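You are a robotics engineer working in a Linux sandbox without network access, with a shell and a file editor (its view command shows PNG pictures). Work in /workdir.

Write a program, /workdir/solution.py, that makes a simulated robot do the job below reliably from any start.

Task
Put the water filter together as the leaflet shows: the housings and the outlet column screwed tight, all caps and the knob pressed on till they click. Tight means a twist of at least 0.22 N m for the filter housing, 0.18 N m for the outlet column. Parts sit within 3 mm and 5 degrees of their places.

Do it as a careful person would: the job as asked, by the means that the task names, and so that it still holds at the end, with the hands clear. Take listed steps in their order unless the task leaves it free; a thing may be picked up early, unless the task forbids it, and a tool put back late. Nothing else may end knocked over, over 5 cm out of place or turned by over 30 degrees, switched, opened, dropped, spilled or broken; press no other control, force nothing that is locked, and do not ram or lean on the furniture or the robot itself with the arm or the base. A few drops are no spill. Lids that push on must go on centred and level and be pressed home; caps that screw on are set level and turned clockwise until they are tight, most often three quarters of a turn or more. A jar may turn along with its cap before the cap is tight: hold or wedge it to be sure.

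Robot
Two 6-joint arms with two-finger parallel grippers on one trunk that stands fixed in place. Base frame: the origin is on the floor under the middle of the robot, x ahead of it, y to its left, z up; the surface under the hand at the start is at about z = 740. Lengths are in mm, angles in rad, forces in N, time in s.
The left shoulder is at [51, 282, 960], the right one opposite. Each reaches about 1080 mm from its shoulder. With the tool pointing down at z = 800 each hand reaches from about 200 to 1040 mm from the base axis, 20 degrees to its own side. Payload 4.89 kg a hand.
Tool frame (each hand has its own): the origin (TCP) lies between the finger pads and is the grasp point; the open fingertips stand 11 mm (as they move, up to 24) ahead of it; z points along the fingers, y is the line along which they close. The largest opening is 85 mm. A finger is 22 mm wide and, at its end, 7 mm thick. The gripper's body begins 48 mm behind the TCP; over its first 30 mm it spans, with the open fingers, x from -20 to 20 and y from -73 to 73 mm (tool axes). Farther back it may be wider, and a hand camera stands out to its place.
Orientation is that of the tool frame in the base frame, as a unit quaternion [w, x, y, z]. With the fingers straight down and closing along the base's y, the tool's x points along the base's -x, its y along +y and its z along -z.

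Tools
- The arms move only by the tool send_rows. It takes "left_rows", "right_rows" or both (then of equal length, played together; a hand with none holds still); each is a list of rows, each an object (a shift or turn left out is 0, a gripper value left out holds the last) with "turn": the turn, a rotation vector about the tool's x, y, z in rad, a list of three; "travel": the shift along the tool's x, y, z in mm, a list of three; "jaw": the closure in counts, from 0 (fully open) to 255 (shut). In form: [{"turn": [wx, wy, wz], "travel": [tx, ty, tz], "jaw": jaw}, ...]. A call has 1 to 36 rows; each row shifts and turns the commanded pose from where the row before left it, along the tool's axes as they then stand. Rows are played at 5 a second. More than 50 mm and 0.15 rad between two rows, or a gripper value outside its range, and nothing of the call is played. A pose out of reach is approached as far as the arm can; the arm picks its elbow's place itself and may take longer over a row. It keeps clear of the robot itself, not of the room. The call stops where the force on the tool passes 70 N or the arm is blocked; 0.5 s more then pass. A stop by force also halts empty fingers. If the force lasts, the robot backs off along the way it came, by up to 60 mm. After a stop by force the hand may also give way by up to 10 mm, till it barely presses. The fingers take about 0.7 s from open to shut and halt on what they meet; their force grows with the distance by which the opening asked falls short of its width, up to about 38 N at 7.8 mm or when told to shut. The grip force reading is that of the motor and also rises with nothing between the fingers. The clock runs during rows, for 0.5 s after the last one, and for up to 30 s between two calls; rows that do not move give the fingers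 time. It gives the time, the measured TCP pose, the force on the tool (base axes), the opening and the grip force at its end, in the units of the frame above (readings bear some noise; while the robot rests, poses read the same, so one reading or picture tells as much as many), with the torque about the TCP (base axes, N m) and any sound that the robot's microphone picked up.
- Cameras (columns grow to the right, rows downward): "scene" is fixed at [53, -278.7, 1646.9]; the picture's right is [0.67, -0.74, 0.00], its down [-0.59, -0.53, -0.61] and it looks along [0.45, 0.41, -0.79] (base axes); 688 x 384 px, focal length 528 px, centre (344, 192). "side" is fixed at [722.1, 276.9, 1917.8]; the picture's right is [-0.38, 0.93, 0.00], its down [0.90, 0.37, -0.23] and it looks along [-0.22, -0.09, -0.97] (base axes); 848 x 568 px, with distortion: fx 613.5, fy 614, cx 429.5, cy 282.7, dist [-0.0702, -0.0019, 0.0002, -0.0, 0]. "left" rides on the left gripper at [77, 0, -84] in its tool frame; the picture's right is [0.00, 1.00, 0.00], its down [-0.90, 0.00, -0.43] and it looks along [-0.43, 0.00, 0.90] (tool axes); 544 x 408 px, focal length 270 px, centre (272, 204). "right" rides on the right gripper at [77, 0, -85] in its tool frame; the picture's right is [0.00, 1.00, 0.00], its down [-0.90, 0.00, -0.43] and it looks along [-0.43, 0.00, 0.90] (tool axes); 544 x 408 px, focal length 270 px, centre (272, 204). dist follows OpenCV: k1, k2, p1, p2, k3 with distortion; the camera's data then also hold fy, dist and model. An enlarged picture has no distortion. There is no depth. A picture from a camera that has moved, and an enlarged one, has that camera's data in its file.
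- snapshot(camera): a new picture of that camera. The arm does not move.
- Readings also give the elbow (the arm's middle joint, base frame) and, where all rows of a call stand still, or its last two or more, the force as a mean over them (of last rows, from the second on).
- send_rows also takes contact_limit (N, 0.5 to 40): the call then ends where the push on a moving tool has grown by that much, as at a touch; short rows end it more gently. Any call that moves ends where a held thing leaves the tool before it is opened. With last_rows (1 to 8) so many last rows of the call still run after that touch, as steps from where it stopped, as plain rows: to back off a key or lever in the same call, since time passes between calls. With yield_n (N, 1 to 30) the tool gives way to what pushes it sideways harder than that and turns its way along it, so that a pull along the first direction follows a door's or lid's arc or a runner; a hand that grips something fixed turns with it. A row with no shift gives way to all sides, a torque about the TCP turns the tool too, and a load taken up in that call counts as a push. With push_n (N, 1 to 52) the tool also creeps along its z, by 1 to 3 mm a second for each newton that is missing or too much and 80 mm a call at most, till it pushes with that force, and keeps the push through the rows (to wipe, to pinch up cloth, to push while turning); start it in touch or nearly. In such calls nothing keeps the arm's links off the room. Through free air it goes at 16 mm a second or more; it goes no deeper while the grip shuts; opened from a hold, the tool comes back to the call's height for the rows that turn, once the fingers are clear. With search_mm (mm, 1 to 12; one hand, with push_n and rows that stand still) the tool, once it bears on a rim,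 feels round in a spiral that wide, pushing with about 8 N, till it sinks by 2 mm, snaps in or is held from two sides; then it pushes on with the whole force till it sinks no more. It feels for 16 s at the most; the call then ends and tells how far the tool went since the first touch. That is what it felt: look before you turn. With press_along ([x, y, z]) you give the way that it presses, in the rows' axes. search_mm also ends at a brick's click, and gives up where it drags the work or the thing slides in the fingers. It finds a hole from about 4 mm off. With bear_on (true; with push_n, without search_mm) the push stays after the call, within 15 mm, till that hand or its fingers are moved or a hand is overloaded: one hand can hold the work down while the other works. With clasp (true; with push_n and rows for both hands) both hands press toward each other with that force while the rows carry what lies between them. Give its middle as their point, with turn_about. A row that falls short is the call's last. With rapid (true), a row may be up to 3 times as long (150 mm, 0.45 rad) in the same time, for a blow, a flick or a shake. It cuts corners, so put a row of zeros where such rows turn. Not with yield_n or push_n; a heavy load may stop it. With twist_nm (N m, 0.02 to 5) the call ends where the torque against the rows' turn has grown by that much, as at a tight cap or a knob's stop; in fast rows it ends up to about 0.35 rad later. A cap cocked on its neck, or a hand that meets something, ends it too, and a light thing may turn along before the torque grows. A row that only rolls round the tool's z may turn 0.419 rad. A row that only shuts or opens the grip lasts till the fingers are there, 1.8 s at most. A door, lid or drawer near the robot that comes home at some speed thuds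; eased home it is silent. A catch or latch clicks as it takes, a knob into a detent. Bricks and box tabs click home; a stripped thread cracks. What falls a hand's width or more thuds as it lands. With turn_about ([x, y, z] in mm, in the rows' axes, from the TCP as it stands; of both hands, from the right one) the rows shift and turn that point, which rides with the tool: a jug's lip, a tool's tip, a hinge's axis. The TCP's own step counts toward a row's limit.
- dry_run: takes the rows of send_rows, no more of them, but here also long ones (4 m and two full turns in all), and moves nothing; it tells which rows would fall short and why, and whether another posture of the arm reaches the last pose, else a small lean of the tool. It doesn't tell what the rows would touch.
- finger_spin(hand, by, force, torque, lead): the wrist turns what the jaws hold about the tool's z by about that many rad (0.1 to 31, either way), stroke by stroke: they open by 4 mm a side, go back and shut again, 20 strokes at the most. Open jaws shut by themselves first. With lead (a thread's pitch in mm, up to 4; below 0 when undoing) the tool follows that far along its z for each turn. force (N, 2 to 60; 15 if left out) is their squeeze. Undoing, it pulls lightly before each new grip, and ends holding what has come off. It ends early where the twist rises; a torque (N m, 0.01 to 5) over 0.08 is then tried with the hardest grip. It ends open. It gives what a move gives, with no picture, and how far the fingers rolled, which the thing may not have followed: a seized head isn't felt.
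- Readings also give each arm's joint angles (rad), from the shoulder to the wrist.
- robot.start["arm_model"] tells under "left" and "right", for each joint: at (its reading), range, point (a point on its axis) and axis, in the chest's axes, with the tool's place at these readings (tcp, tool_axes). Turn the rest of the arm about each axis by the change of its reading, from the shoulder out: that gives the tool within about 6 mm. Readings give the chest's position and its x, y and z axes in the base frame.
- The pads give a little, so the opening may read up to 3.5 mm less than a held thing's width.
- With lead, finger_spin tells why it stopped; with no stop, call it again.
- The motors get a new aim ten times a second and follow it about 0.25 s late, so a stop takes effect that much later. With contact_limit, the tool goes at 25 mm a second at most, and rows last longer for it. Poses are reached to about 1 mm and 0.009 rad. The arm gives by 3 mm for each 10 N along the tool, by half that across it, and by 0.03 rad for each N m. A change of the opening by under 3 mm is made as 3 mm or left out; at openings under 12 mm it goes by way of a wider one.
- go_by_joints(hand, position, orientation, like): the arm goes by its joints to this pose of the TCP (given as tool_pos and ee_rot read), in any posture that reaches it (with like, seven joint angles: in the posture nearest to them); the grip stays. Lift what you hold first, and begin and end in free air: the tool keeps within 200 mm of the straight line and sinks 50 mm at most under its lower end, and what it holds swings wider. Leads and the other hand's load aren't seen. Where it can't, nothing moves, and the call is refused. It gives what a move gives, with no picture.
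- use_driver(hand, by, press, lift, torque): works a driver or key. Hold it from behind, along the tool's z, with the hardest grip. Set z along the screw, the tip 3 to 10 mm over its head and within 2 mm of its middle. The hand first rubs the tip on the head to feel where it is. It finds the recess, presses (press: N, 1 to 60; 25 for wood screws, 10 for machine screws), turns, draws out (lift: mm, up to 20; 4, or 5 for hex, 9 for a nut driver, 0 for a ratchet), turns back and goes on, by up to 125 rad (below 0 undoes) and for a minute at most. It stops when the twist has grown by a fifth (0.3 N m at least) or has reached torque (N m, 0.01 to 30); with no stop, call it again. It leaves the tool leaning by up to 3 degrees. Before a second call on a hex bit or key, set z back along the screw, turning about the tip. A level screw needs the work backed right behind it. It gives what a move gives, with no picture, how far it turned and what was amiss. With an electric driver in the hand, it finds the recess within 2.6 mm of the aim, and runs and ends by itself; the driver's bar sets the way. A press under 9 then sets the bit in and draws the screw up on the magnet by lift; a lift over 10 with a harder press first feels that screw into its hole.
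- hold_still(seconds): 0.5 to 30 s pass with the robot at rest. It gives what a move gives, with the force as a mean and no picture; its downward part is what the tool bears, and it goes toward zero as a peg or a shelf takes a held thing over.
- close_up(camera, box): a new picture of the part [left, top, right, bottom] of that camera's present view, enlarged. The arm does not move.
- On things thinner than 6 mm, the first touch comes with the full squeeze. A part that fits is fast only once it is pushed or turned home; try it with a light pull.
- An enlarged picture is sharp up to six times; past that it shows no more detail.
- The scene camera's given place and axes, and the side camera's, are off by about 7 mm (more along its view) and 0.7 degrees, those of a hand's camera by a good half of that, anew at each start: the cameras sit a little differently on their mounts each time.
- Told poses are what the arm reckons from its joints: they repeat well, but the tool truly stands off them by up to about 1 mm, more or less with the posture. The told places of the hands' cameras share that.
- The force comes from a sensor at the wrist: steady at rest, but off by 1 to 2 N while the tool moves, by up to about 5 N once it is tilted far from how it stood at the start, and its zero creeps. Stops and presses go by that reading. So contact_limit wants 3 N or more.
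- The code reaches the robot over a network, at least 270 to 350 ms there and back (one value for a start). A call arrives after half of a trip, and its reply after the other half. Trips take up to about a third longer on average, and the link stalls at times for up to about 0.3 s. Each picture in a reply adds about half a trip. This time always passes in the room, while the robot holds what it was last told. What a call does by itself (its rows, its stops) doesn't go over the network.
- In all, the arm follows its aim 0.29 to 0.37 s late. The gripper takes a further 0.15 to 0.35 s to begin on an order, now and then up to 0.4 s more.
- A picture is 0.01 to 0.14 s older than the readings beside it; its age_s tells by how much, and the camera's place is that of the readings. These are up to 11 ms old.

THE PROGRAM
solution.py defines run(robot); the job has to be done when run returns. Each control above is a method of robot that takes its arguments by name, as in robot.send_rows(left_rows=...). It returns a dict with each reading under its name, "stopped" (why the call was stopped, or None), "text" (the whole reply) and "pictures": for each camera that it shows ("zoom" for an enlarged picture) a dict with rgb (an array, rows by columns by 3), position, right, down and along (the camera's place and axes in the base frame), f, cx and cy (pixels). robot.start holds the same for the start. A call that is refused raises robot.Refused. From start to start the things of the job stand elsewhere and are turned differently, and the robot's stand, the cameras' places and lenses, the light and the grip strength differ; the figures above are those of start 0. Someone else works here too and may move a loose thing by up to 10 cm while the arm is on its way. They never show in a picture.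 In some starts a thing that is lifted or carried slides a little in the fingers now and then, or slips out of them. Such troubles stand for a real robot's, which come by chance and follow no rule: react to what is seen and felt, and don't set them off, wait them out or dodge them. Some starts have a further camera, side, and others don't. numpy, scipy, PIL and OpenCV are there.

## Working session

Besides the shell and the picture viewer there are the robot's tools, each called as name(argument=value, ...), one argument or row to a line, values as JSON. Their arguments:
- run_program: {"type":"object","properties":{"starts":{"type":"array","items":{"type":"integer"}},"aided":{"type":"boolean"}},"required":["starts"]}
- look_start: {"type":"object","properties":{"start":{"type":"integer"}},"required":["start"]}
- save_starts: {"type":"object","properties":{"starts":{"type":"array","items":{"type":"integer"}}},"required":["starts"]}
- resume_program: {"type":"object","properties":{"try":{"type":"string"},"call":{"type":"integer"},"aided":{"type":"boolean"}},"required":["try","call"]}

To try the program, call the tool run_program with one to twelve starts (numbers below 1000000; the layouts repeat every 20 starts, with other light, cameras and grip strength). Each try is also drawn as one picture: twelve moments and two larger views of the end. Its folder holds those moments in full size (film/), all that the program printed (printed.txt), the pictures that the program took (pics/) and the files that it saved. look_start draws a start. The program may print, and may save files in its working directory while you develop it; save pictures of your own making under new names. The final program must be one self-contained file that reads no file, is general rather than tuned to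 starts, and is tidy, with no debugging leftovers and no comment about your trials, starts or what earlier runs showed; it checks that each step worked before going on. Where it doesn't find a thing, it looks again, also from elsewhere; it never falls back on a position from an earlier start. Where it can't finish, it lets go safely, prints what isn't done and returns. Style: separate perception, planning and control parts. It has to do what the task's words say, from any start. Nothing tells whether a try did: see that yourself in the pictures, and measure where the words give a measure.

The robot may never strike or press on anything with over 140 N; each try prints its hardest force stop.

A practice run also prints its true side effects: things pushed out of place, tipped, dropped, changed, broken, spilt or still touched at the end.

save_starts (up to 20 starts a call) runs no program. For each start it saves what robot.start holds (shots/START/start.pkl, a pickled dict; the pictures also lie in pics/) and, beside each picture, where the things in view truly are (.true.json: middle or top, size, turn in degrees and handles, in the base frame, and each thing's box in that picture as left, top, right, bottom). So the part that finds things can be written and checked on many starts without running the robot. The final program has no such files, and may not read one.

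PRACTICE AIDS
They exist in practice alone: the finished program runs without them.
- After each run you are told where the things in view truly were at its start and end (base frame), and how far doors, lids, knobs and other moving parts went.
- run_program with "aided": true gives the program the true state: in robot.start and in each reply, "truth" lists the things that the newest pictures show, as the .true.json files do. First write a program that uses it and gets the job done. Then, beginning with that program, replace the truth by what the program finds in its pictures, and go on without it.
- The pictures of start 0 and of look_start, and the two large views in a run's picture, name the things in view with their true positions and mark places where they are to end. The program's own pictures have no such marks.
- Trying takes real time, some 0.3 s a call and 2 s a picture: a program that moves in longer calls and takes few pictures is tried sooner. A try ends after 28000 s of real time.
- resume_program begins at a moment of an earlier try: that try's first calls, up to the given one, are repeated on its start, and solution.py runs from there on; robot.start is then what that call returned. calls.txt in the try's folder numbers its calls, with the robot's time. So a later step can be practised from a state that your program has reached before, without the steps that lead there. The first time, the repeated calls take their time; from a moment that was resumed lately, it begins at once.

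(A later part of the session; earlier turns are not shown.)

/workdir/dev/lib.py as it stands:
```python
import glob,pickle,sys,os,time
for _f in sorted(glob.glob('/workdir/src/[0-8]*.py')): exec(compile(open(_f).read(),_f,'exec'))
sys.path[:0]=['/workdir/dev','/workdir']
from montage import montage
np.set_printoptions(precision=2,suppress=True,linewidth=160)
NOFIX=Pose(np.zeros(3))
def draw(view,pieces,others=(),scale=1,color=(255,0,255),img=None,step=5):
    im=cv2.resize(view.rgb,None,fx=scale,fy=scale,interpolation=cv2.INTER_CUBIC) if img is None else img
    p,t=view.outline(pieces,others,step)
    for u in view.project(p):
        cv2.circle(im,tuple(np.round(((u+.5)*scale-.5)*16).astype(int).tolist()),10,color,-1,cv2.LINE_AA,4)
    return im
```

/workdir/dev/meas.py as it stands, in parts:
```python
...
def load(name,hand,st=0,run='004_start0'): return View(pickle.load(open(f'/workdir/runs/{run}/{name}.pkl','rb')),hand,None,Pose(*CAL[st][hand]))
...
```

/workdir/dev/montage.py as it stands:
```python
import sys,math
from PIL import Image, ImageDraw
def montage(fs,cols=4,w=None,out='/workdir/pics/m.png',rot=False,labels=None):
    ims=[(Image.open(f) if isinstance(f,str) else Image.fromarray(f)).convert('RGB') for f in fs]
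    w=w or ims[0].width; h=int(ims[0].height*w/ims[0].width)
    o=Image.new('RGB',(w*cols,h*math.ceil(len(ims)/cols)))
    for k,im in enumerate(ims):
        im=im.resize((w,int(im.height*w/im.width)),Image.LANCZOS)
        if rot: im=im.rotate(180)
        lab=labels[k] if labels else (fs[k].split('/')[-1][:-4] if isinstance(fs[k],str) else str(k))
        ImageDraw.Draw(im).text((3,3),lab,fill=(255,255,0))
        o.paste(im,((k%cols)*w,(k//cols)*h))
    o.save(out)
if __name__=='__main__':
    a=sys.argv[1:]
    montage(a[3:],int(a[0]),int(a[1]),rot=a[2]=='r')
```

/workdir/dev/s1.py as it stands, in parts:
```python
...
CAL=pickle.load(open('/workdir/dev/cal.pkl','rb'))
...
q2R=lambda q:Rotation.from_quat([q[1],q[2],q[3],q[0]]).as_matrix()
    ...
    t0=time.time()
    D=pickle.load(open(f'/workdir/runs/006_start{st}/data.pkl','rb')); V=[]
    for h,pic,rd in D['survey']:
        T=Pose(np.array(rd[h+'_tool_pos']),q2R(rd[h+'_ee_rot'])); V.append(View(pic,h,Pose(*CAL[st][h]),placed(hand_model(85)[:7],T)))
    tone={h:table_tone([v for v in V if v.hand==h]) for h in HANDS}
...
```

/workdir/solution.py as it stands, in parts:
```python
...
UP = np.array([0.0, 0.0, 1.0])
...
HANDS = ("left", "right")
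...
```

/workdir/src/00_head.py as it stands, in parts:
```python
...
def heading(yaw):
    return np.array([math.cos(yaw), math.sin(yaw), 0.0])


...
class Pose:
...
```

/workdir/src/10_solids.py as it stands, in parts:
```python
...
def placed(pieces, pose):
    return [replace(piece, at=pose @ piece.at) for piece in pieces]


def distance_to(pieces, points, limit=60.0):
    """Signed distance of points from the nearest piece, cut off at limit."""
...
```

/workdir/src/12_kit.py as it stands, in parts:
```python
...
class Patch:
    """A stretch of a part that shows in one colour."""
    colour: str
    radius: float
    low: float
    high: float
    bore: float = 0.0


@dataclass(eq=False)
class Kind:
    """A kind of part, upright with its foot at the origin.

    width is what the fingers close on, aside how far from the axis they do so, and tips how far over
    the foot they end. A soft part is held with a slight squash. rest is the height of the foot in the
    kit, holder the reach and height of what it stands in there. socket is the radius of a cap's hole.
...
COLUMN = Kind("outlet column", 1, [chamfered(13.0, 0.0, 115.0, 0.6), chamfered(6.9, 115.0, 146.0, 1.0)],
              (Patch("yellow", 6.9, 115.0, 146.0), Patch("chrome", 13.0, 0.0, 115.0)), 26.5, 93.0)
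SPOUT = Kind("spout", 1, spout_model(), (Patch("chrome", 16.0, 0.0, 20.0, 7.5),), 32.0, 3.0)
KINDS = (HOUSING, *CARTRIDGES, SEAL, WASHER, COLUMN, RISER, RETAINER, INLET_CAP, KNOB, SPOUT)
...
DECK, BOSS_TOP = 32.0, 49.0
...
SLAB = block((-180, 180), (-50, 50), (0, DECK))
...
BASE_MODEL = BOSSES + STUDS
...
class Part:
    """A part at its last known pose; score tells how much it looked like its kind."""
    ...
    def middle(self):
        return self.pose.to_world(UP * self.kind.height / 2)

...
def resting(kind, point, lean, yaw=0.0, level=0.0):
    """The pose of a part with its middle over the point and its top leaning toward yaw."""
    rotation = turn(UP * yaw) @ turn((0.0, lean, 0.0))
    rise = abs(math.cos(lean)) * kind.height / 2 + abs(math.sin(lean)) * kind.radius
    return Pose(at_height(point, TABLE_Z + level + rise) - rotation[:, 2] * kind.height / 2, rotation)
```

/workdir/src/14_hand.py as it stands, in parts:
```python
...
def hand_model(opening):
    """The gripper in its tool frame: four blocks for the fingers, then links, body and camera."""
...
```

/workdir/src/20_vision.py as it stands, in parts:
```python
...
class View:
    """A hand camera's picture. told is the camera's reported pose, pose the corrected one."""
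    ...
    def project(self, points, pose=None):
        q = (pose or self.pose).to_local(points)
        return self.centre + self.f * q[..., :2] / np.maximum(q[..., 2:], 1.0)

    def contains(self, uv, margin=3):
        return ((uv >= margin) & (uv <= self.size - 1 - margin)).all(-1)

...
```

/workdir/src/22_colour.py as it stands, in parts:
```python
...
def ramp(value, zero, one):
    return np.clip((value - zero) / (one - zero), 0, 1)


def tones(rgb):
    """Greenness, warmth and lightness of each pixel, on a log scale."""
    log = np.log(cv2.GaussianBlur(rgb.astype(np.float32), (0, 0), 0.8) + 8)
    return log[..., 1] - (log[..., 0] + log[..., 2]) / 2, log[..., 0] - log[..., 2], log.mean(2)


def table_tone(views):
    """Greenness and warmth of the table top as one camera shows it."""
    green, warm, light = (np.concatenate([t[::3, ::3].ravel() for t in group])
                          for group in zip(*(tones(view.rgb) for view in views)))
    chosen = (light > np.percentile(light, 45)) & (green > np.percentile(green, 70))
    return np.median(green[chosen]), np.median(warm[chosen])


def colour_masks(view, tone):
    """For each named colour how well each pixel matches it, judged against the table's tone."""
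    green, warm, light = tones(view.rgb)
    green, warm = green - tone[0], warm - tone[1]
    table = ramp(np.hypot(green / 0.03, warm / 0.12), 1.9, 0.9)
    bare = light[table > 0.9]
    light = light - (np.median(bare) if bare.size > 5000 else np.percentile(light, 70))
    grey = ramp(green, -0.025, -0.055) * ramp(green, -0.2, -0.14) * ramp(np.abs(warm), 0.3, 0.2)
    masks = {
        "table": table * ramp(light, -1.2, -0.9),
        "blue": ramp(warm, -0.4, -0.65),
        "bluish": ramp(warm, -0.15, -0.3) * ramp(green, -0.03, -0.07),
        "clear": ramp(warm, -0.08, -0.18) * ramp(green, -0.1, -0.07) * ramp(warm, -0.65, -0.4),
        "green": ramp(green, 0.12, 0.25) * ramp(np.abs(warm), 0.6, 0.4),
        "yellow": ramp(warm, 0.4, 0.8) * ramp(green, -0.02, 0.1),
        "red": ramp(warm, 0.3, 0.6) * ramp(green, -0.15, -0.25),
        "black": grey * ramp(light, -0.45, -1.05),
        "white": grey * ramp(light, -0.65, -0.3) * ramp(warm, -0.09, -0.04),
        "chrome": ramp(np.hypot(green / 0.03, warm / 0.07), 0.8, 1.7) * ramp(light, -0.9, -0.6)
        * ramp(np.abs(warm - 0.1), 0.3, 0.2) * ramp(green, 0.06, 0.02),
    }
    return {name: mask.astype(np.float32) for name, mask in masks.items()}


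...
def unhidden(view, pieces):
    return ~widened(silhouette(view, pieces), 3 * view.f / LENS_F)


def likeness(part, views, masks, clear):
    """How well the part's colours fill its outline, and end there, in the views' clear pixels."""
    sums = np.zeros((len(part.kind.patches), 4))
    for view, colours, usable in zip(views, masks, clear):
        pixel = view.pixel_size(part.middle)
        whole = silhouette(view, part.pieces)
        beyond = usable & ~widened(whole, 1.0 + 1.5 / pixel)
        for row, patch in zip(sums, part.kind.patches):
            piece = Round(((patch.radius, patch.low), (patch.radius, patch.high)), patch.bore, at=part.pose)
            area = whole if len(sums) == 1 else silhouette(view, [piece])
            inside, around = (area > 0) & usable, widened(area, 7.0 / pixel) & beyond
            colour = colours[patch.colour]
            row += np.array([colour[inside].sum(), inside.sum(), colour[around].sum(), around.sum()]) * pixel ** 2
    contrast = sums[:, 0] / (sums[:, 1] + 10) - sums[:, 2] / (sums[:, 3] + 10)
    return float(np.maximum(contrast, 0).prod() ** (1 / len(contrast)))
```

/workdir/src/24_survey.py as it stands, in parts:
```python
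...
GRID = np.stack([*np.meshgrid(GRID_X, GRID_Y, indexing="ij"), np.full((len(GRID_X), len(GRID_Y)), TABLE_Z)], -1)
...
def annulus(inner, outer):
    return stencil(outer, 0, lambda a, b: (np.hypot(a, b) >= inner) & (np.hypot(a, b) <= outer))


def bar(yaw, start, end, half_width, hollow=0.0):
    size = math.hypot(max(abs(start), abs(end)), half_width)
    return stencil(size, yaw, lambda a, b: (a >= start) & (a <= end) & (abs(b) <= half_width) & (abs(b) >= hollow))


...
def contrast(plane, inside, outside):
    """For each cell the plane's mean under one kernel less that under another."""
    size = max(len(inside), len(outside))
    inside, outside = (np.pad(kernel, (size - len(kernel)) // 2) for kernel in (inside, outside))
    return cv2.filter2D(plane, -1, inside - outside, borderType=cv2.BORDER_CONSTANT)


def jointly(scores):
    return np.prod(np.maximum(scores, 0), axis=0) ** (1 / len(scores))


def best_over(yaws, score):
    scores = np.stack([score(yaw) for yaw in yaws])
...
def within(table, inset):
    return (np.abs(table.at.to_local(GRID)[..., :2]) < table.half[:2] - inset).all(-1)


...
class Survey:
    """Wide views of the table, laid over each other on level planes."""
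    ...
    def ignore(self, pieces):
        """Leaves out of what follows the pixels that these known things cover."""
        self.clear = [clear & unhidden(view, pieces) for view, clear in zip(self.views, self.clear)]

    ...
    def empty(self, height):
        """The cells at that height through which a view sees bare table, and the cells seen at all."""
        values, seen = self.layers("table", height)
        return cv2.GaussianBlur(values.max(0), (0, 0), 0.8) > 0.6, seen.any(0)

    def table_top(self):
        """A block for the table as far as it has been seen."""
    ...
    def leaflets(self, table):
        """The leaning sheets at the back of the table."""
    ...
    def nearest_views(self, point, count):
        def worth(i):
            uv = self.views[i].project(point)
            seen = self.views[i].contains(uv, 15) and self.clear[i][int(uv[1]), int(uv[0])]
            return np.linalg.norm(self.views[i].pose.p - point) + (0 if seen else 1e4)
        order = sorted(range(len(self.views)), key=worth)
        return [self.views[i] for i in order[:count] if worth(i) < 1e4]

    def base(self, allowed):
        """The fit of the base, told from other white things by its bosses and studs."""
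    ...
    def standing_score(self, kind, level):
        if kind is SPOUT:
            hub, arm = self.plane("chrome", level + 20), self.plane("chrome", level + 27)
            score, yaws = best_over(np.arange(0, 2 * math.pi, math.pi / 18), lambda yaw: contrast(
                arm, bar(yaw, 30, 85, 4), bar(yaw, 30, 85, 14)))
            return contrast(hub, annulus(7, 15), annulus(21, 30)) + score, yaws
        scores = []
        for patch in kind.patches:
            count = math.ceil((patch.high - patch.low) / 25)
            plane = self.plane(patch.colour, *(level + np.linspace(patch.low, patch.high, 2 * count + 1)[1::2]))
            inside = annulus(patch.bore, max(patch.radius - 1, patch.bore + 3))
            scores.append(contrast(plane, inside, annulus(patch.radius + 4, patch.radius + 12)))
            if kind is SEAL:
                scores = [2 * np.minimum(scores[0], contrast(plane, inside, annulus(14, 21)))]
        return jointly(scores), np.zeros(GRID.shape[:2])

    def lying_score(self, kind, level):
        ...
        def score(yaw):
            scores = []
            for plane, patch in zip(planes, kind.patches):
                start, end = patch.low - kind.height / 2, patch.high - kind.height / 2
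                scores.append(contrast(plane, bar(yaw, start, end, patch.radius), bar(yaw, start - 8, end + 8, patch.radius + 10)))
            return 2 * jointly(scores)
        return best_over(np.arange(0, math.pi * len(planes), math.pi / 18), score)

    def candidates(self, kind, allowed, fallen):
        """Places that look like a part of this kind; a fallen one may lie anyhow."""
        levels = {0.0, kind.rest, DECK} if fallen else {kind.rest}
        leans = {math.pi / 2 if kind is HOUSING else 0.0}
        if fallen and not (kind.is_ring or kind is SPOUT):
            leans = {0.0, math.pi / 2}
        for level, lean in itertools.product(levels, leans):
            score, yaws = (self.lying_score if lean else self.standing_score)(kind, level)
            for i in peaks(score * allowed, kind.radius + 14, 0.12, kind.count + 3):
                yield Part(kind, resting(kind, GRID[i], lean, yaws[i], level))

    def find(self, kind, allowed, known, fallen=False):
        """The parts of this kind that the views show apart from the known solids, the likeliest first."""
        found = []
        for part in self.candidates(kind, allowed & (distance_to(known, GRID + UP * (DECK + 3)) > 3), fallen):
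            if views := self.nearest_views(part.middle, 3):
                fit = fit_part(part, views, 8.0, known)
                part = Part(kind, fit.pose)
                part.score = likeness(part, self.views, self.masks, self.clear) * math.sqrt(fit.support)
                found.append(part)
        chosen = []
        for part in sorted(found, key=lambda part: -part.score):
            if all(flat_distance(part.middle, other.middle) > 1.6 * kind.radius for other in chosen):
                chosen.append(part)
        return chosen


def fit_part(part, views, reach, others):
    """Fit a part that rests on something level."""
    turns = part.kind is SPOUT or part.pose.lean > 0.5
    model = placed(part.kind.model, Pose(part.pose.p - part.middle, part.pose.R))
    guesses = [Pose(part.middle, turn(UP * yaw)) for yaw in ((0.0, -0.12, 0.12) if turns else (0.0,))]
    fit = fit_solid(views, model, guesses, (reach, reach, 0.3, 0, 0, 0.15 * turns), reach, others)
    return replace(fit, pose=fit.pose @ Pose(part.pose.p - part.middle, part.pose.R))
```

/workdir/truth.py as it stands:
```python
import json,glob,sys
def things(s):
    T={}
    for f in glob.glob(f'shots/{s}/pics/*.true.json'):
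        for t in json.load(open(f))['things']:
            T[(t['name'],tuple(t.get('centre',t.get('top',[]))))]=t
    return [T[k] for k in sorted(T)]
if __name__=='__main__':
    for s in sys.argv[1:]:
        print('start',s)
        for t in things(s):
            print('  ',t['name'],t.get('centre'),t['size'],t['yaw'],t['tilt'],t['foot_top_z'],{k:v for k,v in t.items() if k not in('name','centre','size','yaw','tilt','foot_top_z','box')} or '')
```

```bash
cd /workdir; cat > dev/s2.py <<'E'
import sys
args=sys.argv[1:]; sys.argv=sys.argv[:1]; __name__='x'
exec(open('/workdir/dev/s1.py').read())
out=[]
for a in args:
    st,name=a.split(':'); st=int(st); kind=globals()[name]
    D=pickle.load(open(f'/workdir/runs/006_start{st}/data.pkl','rb')); V=[]
    for h,pic,rd in D['survey']:
        T=Pose(np.array(rd[h+'_tool_pos']),q2R(rd[h+'_ee_rot'])); V.append(View(pic,h,Pose(*CAL[st][h]),placed(hand_model(85)[:7],T)))
    tone={h:table_tone([v for v in V if v.hand==h]) for h in HANDS}
    S=Survey(V,tone); table=S.table_top(); on=within(table,0)
    C=S.find(kind,on,[])[:kind.count]; p=C[-1]; print(a,[(c.middle.round(),round(c.score,2)) for c in C])
    for v in (S.nearest_views(p.middle,3)*3)[:3]:
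        i=V.index(v); im=draw(v,p.pieces,scale=3); c=v.project(p.middle)*3; x,y=np.clip(c-200,0,np.array(im.shape[1::-1])-400).astype(int)
        out.append(im[y:y+400,x:x+400])
        m=np.dstack([S.masks[i][q.colour] for q in (kind.patches*3)[:2]]+[S.masks[i]['table']*.4])
        out.append(cv2.resize((255*m).astype(np.uint8),None,fx=3,fy=3)[y:y+400,x:x+400])
montage(out,6,280)
E
python3 dev/s2.py 6:HOUSING 8:HOUSING 9:COLUMN 1:SPOUT
```

```text
6:HOUSING [(array([692., 584., 769.]), 0.55), (array([377., 622., 769.]), 0.46), (array([315., 364., 769.]), 0.21)]
8:HOUSING [(array([489., 400., 769.]), 0.56), (array([351., 362., 769.]), 0.5), (array([334., 529., 769.]), 0.27)]
9:COLUMN [(array([ 580., -343.,  813.]), 0.03)]
1:SPOUT [(array([ 699., -602.,  750.]), 0.16)]
```

View /workdir/pics/m.png

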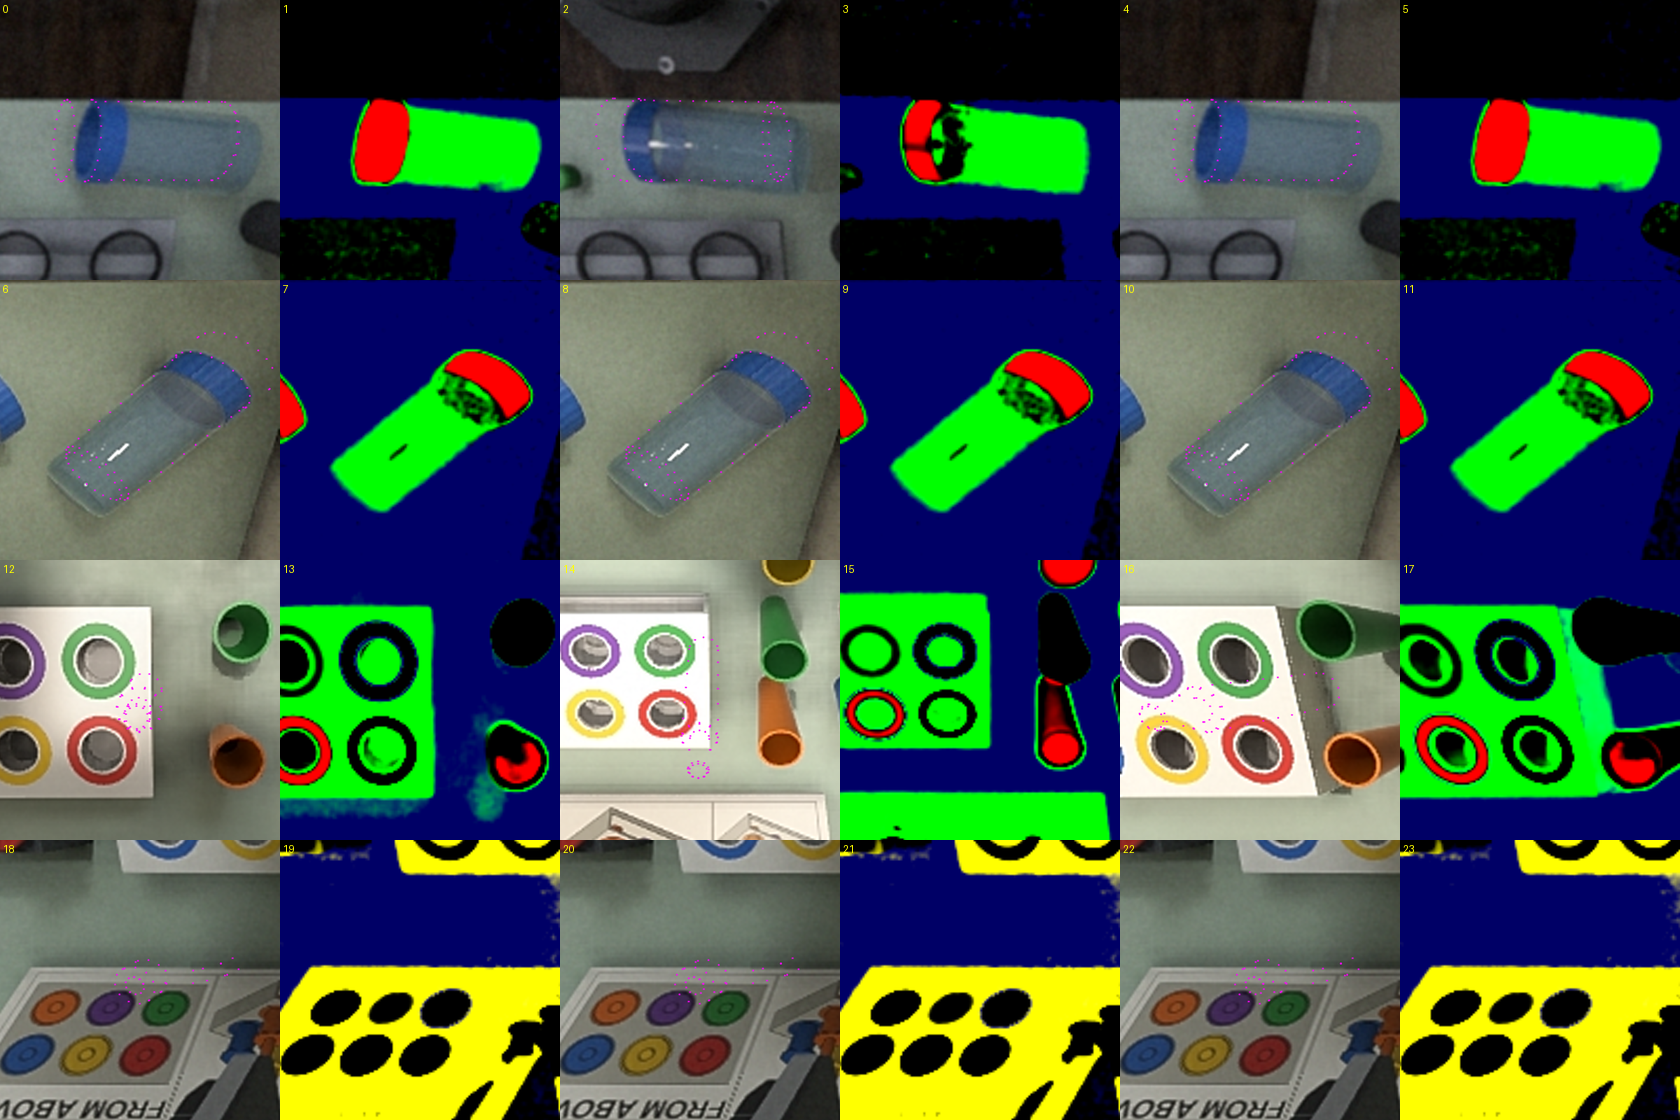

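```bash
cd /workdir; python3 truth.py 9 1 | grep -E "start|column|spout|knob"; python3 - <<'E'
exec(open('/workdir/dev/lib.py').read())
o=[]
for st in (9,1):
    D=pickle.load(open(f'/workdir/runs/006_start{st}/data.pkl','rb'))
    o+=[np.asarray(D['survey'][i][1]['rgb']) for i in (0,6,7)]
montage(o,3,544)
E
```

```text
start 9
   filter spout [703.0, -127.0, 760.0] [32.0, 110.0, 40.0] 106.0 0 [740.0, 780.0] 
start 1
   filter spout [526.0, -95.0, 760.0] [32.0, 110.0, 40.0] -86.0 0 [740.0, 780.0] 
```

View /workdir/pics/m.png

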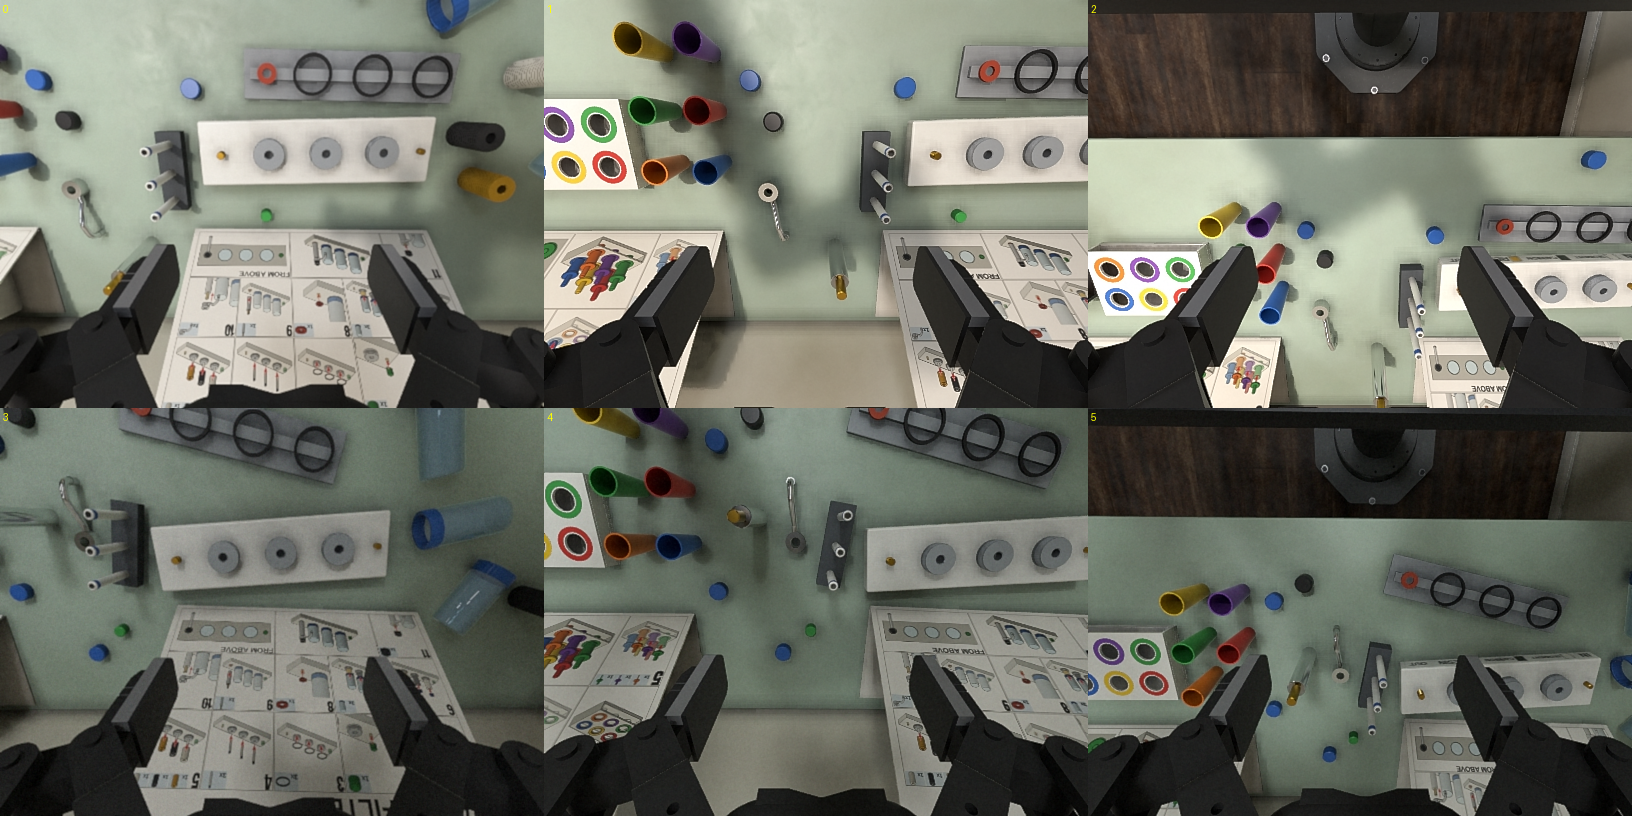

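```bash
cd /workdir; python3 - <<'E'
import sys; sys.argv=sys.argv[:1]; __name__='x'
exec(open('/workdir/dev/s1.py').read())
for st,P in ((1,(850,480)),(2,(900,400)),(3,(870,400)),(3,(785,415)),(4,(750,490)),(5,(860,310))):
    D=pickle.load(open(f'/workdir/runs/006_start{st}/data.pkl','rb')); V=[]
    for h,pic,rd in D['survey'][:4]:
        T=Pose(np.array(rd[h+'_tool_pos']),q2R(rd[h+'_ee_rot'])); V.append(View(pic,h,Pose(*CAL[st][h]),placed(hand_model(85)[:7],T)))
    t=table_tone(V)
    for i,v in enumerate(V):
        uv=v.project(np.array([*P,740.]))
        if v.contains(uv) and unhidden(v,v.hand_pieces)[int(uv[1]),int(uv[0])]:
            g,w,l=tones(v.rgb); s=np.s_[int(uv[1])-2:int(uv[1])+3,int(uv[0])-2:int(uv[0])+3]
            print(st,i,uv.round(),'g %.3f w %.2f l %.2f'%(g[s].mean()-t[0],w[s].mean()-t[1],l[s].mean()-np.percentile(l,70)),v.rgb[s].mean((0,1)),np.array(t))
E
```

```text
1 1 [231. 280.] g 0.031 w 0.13 l -0.66 [49.4  53.   41.44] [0.11 0.02]
2 1 [188. 302.] g 0.028 w 0.11 l -0.73 [62.84 64.28 48.48] [0.11 0.12]
3 1 [187. 292.] g 0.037 w 0.12 l -0.82 [59.24 60.52 45.64] [0.09 0.1 ]
3 1 [191. 254.] g 0.006 w -0.05 l -0.34 [ 93.88 101.28  88.04] [0.09 0.1 ]
3 2 [203. 353.] g -0.029 w -0.12 l -0.22 [ 98.44 106.28  99.96] [0.09 0.1 ]
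3 3 [368. 354.] g 0.026 w 0.10 l -0.75 [67.32 68.96 53.48] [0.09 0.1 ]
4 0 [428. 233.] g -0.076 w 0.04 l 0.02 [135.24 131.52 118.24] [0.11 0.09]
4 1 [236. 234.] g 0.039 w 0.13 l -0.78 [45.4  47.56 34.76] [0.11 0.09]
4 2 [241. 337.] g 0.039 w 0.12 l -0.72 [46.68 49.28 36.2 ] [0.11 0.09]
5 0 [328. 287.] g -0.077 w 0.03 l 0.14 [186.32 202.28 197.68] [ 0.13 -0.09]
5 1 [205. 286.] g 0.034 w 0.11 l -0.83 [50.16 59.6  48.96] [ 0.13 -0.09]
5 2 [212. 290.] g 0.038 w 0.12 l -0.82 [50.08 59.56 48.44] [ 0.13 -0.09]
```

```bash
cd /workdir; python3 - <<'E'
s=open('/workdir/src/22_colour.py').read()
s=s.replace('''    masks = {
        "table": table * ramp(light, -1.2, -0.9),''','''    shaded = ramp(np.hypot((green - 0.035) / 0.03, (warm - 0.12) / 0.12), 1.9, 0.9) * ramp(light, -0.3, -0.5)
    table = np.maximum(table * ramp(light, -1.2, -0.9), shaded * ramp(light, -1.4, -1.1))
    masks = {
        "table": table,''')
s=s.replace('''        "chrome": ramp(np.hypot(green / 0.03, warm / 0.07), 0.8, 1.7) * ramp(light, -0.9, -0.6)
        * ramp(np.abs(warm - 0.1), 0.3, 0.2) * ramp(green, 0.06, 0.02),''','''        "chrome": ramp(np.hypot(green / 0.03, warm / 0.07), 0.8, 1.7) * ramp(light, -1.4, -1.1)
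        * ramp(np.abs(warm - 0.1), 0.3, 0.2) * ramp(green, 0.02, 0.0),''')
s=s.replace('''    contrast = sums[:, 0] / (sums[:, 1] + 10) - sums[:, 2] / (sums[:, 3] + 10)
    return float(np.maximum(contrast, 0).prod() ** (1 / len(contrast)))
''','''    return float(jointly(part.kind, sums[:, 0] / (sums[:, 1] + 10) - sums[:, 2] / (sums[:, 3] + 10)))
''')
s=s.replace('''def likeness(part''','''def jointly(kind, contrasts):
    """One score from the contrasts of a kind's patches; chrome may mirror what is around it."""
    least = [0.3 if patch.colour == "chrome" and len(kind.patches) > 1 else 0.0 for patch in kind.patches]
    return np.prod([np.maximum(c, 0) + floor for c, floor in zip(contrasts, least)], axis=0) ** (1 / len(least))


def likeness(part''')
open('/workdir/src/22_colour.py','w').write(s)
s=open('/workdir/src/24_survey.py').read()
s=s.replace('''def jointly(scores):
    return np.prod(np.maximum(scores, 0), axis=0) ** (1 / len(scores))


''','')
s=s.replace('jointly(scores)','jointly(kind, scores)')
s=s.replace('''            score, yaws = (self.lying_score if lean else self.standing_score)(kind, level)
''','''            score, yaws = (self.lying_score if lean else self.standing_score)(kind, level)
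            if level == 0 and not lean:
                score = score * np.maximum(ramp(self.room_round(kind.radius), 0.3, 0.6), 0.7 * fallen)
''')
s=s.replace('''    def candidates(self''','''    def room_round(self, radius):
        """For each cell the share of its surroundings that may be bare table."""
        bare, seen = self.empty(0.0)
        return cv2.filter2D((bare | ~seen).astype(np.float32), -1, annulus(radius + 4, radius + 20))

    def candidates(self''')
s=s.replace('''                yield Part(kind, resting(kind, GRID[i], lean, yaws[i], level))
''','''                for slide in (0.0, -9.0, 9.0) if lean and len(kind.patches) > 1 else (0.0,):
                    yield Part(kind, resting(kind, GRID[i] + slide * heading(yaws[i]), lean, yaws[i], level))
''')
s=s.replace('fit = fit_part(part, views, 8.0, known)','fit = fit_part(part, views, 6.0, known)')
s=s.replace('''distance_to(known, GRID + UP * (DECK + 3)) > 3)''','''distance_to(known, GRID + UP * (DECK + 5)) > 3)''')
open('/workdir/src/24_survey.py','w').write(s)
E
(python3 dev/s1.py 0 1 2 3 4 > /tmp/a.txt &  python3 dev/s1.py 5 6 7 8 9 > /tmp/b.txt; wait); cat /tmp/a.txt /tmp/b.txt
```

```text
0 table x 337..950 left 748 base [600.8  200.55] -93 0.86 2
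    housg:66,55,51|9 sedie:72|7 carbe:59|6 resie:86|32 seall:61,61,56|3 outlr:80|26 outln:46|38 risee:27,23,22|15 retap:76,74,70|15 inlep:78|15 knobb:30|6 spout:46|32
   err:  t=9.1
1 table x 288..895 left 748 base [581.47 200.07] -86 0.82 2
    housg:58,55,48|8 sedie:78|9 carbe:55|6 resie:83|32 seall:61,61,59|3 outlr:79|14 outln:45|18 risee:30,23,20|6 retap:75,69,66|20 inlep:71|11 knobb:32|15 spout:17|16
   err:  t=10.4
2 table x 335..947 left 698 base [612.94 153.09] 81 0.88 2
    housg:72,68,64|- sedie:71|5 carbe:64|6 resie:87|31 seall:66,64,64|4 outlr:80|25 outln:42|37 risee:32,29,28|6 retap:77,77,76|22 inlep:71|29 knobb:34|8 spout:41|17
   err:  t=10.5
3 table x 289..903 left 700 base [600.16 158.08] -83 0.81 2
    housg:66,62,59|6 sedie:75|8 carbe:59|5 resie:85|25 seall:51,50,46|2 outlr:75|27 outln:41|34 risee:21,20,19|4 retap:71,63,60|25 inlep:66|30 knobb:38|9 spout:42|17
   err:  t=11.4
4 table x 189..801 left 748 base [492.03 196.18] -89 0.87 2
    housg:64,61,55|7 sedie:61|14 carbe:67|15 resie:93|40 seall:67,54,53|6 outlr:77|4 outln:45|33 risee:25,23,21|15 retap:76,72,70|8 inlep:78|18 knobb:26|7 spout:45|28
   err:  t=10.7
5 table x 286..906 left 602 base [516.8   57.22] -95 0.85 2
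    housg:60,59,51|17 sedie:84|20 carbe:64|5 resie:84|26 seall:54,50,48|4 outlr:75|11 outln:46|26 risee:25,23,18|1 retap:75,74,70|19 inlep:76|34 knobb:29|6 spout:42|25
   err:  t=9.5
6 table x 287..896 left 748 base [515.07 244.86] -90 0.8 2
    housg:56,49,46|- sedie:75|8 carbe:60|6 resie:86|32 seall:56,56,55|4 outlr:76|25 outln:43|22 risee:27,23,19|7 retap:71,71,68|13 inlep:76|7 knobb:32|12 spout:25|19
   err:  t=9.7
7 table x 190..800 left 747 base [449.33 236.31] -82 0.88 2
    housg:71,60,53|6 sedie:76|15 carbe:51|10 resie:90|41 seall:71,63,61|0 outlr:76|6 outln:46|32 risee:26,23,22|15 retap:78,74,70|8 inlep:81|12 knobb:40|7 spout:47|22
   err:  t=11.0
8 table x 238..849 left 652 base [552.47 139.44] -91 0.87 2
    housg:56,50,43|7 sedie:83|8 carbe:61|5 resie:86|29 seall:70,65,62|5 outlr:80|14 outln:48|30 risee:29,28,26|8 retap:77,76,74|30 inlep:81|23 knobb:31|5 spout:38|11
   err:  t=10.7
9 table x 335..947 left 800 base [596.3 266. ] -89 0.86 2
    housg:73,65,60|- sedie:79|8 carbe:65|10 resie:86|24 seall:59,58,55|4 outlr:76|27 outln:42|17 risee:28,24,20|6 retap:70,68,65|26 inlep:76|38 knobb:34|29 spout:46|24
   err:  t=10.3
```

```bash
cd /workdir; python3 - <<'E'
s=open('/workdir/src/22_colour.py').read()
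s=s.replace('''    return {name: mask.astype''','''    masks["mirror"] = np.maximum(masks["chrome"], ramp(np.hypot(green / 0.08, warm / 0.25), 1.5, 1.0))
    return {name: mask.astype''')
i,j=s.index('def jointly'),s.index('def likeness')
s=s[:i]+'''def jointly(scores):
    return np.prod(np.maximum(scores, 0), axis=0) ** (1 / len(scores))


'''+s[j:]
s=s.replace('''    return float(jointly(part.kind, sums[:, 0] / (sums[:, 1] + 10) - sums[:, 2] / (sums[:, 3] + 10)))
''','''    stands_out = np.array([patch.stands_out for patch in part.kind.patches])
    return float(jointly(sums[:, 0] / (sums[:, 1] + 10) - stands_out * sums[:, 2] / (sums[:, 3] + 10)))
''')
open('/workdir/src/22_colour.py','w').write(s)
s=open('/workdir/src/12_kit.py').read()
s=s.replace('''    bore: float = 0.0


@dataclass(eq=False)
class Kind''','''    bore: float = 0.0

    @property
    def stands_out(self):
        return self.colour != "mirror"


@dataclass(eq=False)
class Kind''')
s=s.replace('Patch("chrome", 13.0, 0.0, 115.0)','Patch("mirror", 13.0, 0.0, 105.0)')
open('/workdir/src/12_kit.py','w').write(s)
s=open('/workdir/src/24_survey.py').read()
s=s.replace('jointly(kind, scores)','jointly(scores)')
s=s.replace('''annulus(patch.radius + 4, patch.radius + 12)))''','''annulus(patch.radius + 4, patch.radius + 12) * patch.stands_out))''')
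s=s.replace('''                scores.append(contrast(plane, bar(yaw, start, end, patch.radius), bar(yaw, start - 8, end + 8, patch.radius + 10)))
''','''                around = bar(yaw, start - 8, end + 8, patch.radius + 10) * patch.stands_out
                scores.append(contrast(plane, bar(yaw, start, end, patch.radius), around))
''')
open('/workdir/src/24_survey.py','w').write(s)
s=open('/workdir/dev/s2.py').read()
s=s.replace('''    C=S.find(kind,on,[])[:kind.count]; p=C[-1]; print(a,[(c.middle.round(),round(c.score,2)) for c in C])''','''    B=S.base(on).pose; known=placed([SLAB]+BASE_MODEL,B); S.ignore(known); leaf=S.leaflets(table); known+=leaf; S.ignore(leaf)
    for k in KINDS:
        C=S.find(k,on,known)
        if k is kind: break
        new=[pc for p in C[:k.count] for pc in p.pieces]; known+=new; S.ignore(new)
    p=C[int(n)]; print(a,[(c.middle.round(),round(c.score,2),round(likeness(c,S.views,S.masks,S.clear),2)) for c in C])''').replace('st,name=a.split','st,name,n=a.split')
open('/workdir/dev/s2.py','w').write(s)
E
python3 dev/s2.py 1:SPOUT:0 6:SPOUT:0 0:SPOUT:1 0:COLUMN:1 9:KNOB:1
```

```text
1:SPOUT:0 [(array([565., -92., 750.]), 0.17, 0.22), (array([548., -31., 750.]), 0.16, 0.34), (array([593., -38., 750.]), 0.12, 0.26), (array([362.,   1., 750.]), 0.07, 0.16)]
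6:SPOUT:0 [(array([ 355., -188.,  750.]), 0.25, 0.32), (array([387., 105., 750.]), 0.19, 0.47), (array([382., 402., 750.]), 0.12, 0.28), (array([472., -20., 750.]), 0.11, 0.24)]
0:SPOUT:1 [(array([ 803., -109.,  750.]), 0.46, 0.53), (array([ 757., -596.,  750.]), 0.32, 0.47), (array([604., -27., 750.]), 0.16, 0.37), (array([394.,  52., 750.]), 0.13, 0.28)]
0:COLUMN:1 [(array([ 651., -131.,  813.]), 0.69, 0.8), (array([ 750., -570.,  813.]), 0.45, 0.69), (array([ 436., -597.,  813.]), 0.23, 0.46), (array([ 476., -594.,  813.]), 0.19, 0.45)]
9:KNOB:1 [(array([ 554., -125.,  750.]), 0.34, 0.36), (array([ 630., -593.,  750.]), 0.29, 0.41), (array([ 444., -594.,  750.]), 0.13, 0.23), (array([667.,  45., 750.]), 0.08, 0.14)]
```

View /workdir/pics/m.png

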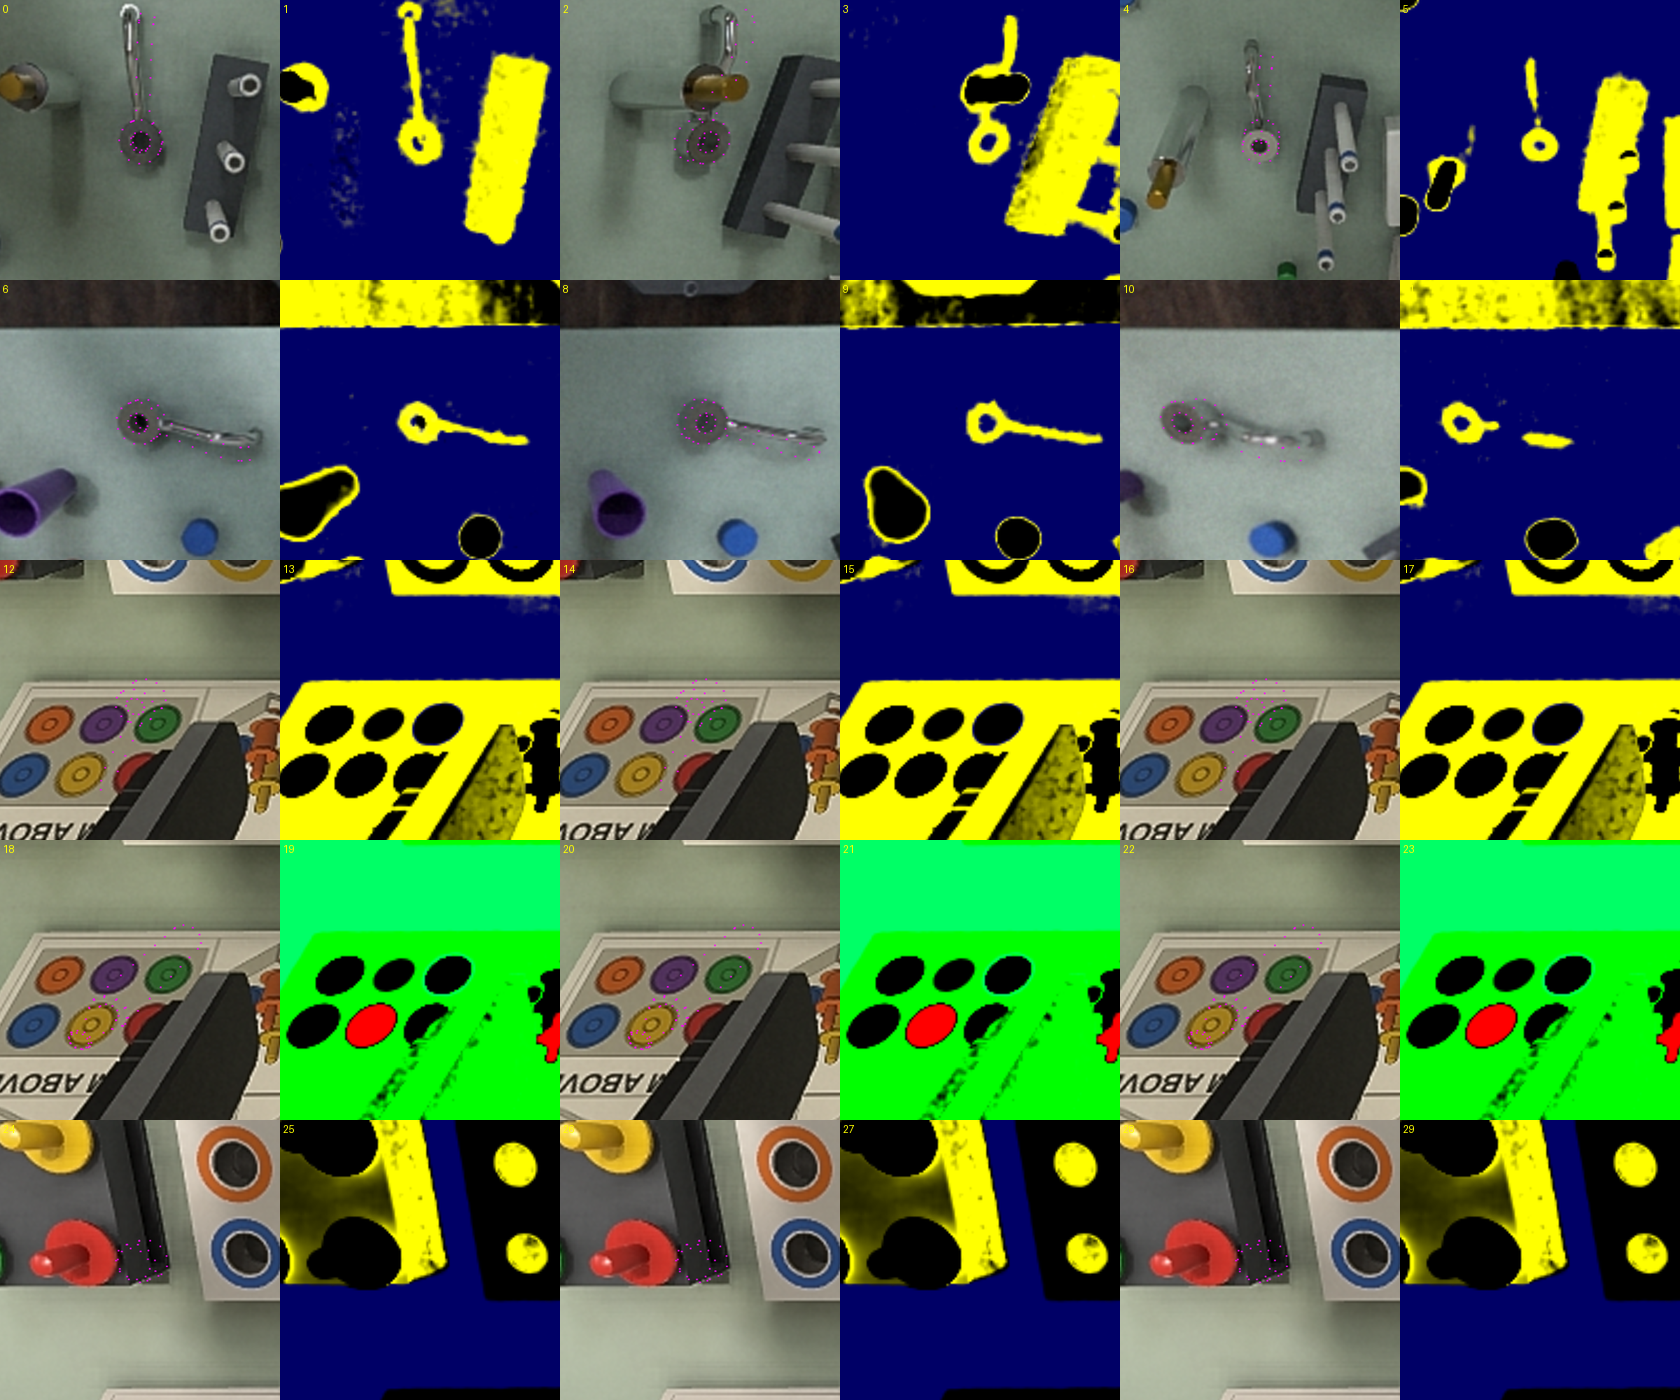

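```bash
cd /workdir; grep -h -o -E "'stopped': '[^']*'" runs/*/printed.txt | sort | uniq -c | sort -rn | head -20; grep -h -i -E "left the|slip|lost|thud" runs/*/printed.txt | cut -c1-400 | head; cat dev/e7.py | head -40
```

```text
      5 'stopped': 'stopped in row 8 (left hand): the force on th'
      4 'stopped': 'the jaws are shut, and hold nothing'
      3 'stopped': 'stopped in row 33 (left hand): the force on t'
      2 'stopped': 'the twist at the wrist rose to the torque ask'
      2 'stopped': 'stopped in row 6 (left hand): the force on th'
      2 'stopped': 'stopped in row 4 (left hand): the force on th'
      2 'stopped': 'stopped in row 3 (left hand): the force on th'
      1 'stopped': 'the grip shut on nothing'
      1 'stopped': 'stopped in row 8 (right hand): the force on t'
      1 'stopped': 'stopped in row 5 (left hand): the force on th'
      1 'stopped': 'stopped in row 4 (right hand): the force on t'
      1 'stopped': 'stopped in row 4 (left hand): the torque grew'
      1 'stopped': 'stopped in row 3 (left hand): the torque grew'
      1 'stopped': 'stopped in row 28 (left hand): the force on t'
      1 'stopped': 'stopped in row 25 (left hand): the force on t'
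open t=65.7 [ 567.7  160.1 1027.7] F [0.2 0.1 0.6] T [-0.03  0.02 -0.01] open 40.6 grip 0.0 {"right joints allow a turn about the tool's z of": [2.269, -3.665], 'heard': 'thud'}
def spin(a,**kw):
    z=a.pose.p[2]; a.note(a.r.finger_spin(hand=a.hand,**kw)); a.aim=a.pose; a.say('spin %s dz %.1f'%(kw,a.pose.p[2]-z))
def twist(a,ang,lim,step=.06):
    y0=yaw_of(a.pose.R[:,0]); a.move(Pose(a.aim.p,a.aim.R@turn((0,0,ang))),ang=step,twist_nm=lim); a.say('twist turned %.2f'%wrap(y0-yaw_of(a.pose.R[:,0])))
def run(robot):
    a=XArm(robot,'left'); B0.p[:]=[600.3,203,740]
    for k in range(3):
        spin(a,by=8,force=25,torque=.3,lead=2.3); print(a.rep['stopped'])
        if a.rep['stopped']: break
    a.find(HOUSING.model,seat(-100,37),160,(.3,.3,8,.001,.001,0),8,name='h_end')
    a.jaw(0); a.say('grip'); twist(a,.6,.3); a.move(still=3); a.say('rest'); twist(a,.3,.15); a.move(still=3); a.say('rest')
    a.jaw(70); a.move(a.aim.shifted(UP*60))
    # washer
    yaw=-math.pi/2; P=Pose(np.array([421,72,756.]))
    a.go(down(P.p+UP*70,yaw),jaw=45); P=a.find(WASHER.model,P,70,name='w_find')
    T=down(at_height(P.p,756-1+tip_reach(28)),yaw); a.move(T,step=20); a.settle(T)
    for o in (31,27,24): a.jaw(o); a.say('jaw%d'%o)
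    rel=a.pose.inverse()@P; a.move(a.aim.shifted(UP*50),step=10); a.say('lifted'); held(a,WASHER,rel,'w_lift')
    rel,T=hover(a,WASHER,rel,4,32,yaw+math.pi,name='w',above=60)
    a.move(T.shifted(UP*22),step=20); a.settle(T.shifted(UP*22)); a.say('above')
    a.move(T,step=2,contact_limit=3); a.say('touch'); print('gap',a.pose.p-T.p)
    a.jaw(38); a.move(a.aim.shifted(UP*50)); a.find(WASHER.model,seat(OUTLET_X,32),70,(.5,.5,8,.02,.02,0),8,placed(STUDS,B0),name='w_done')
```

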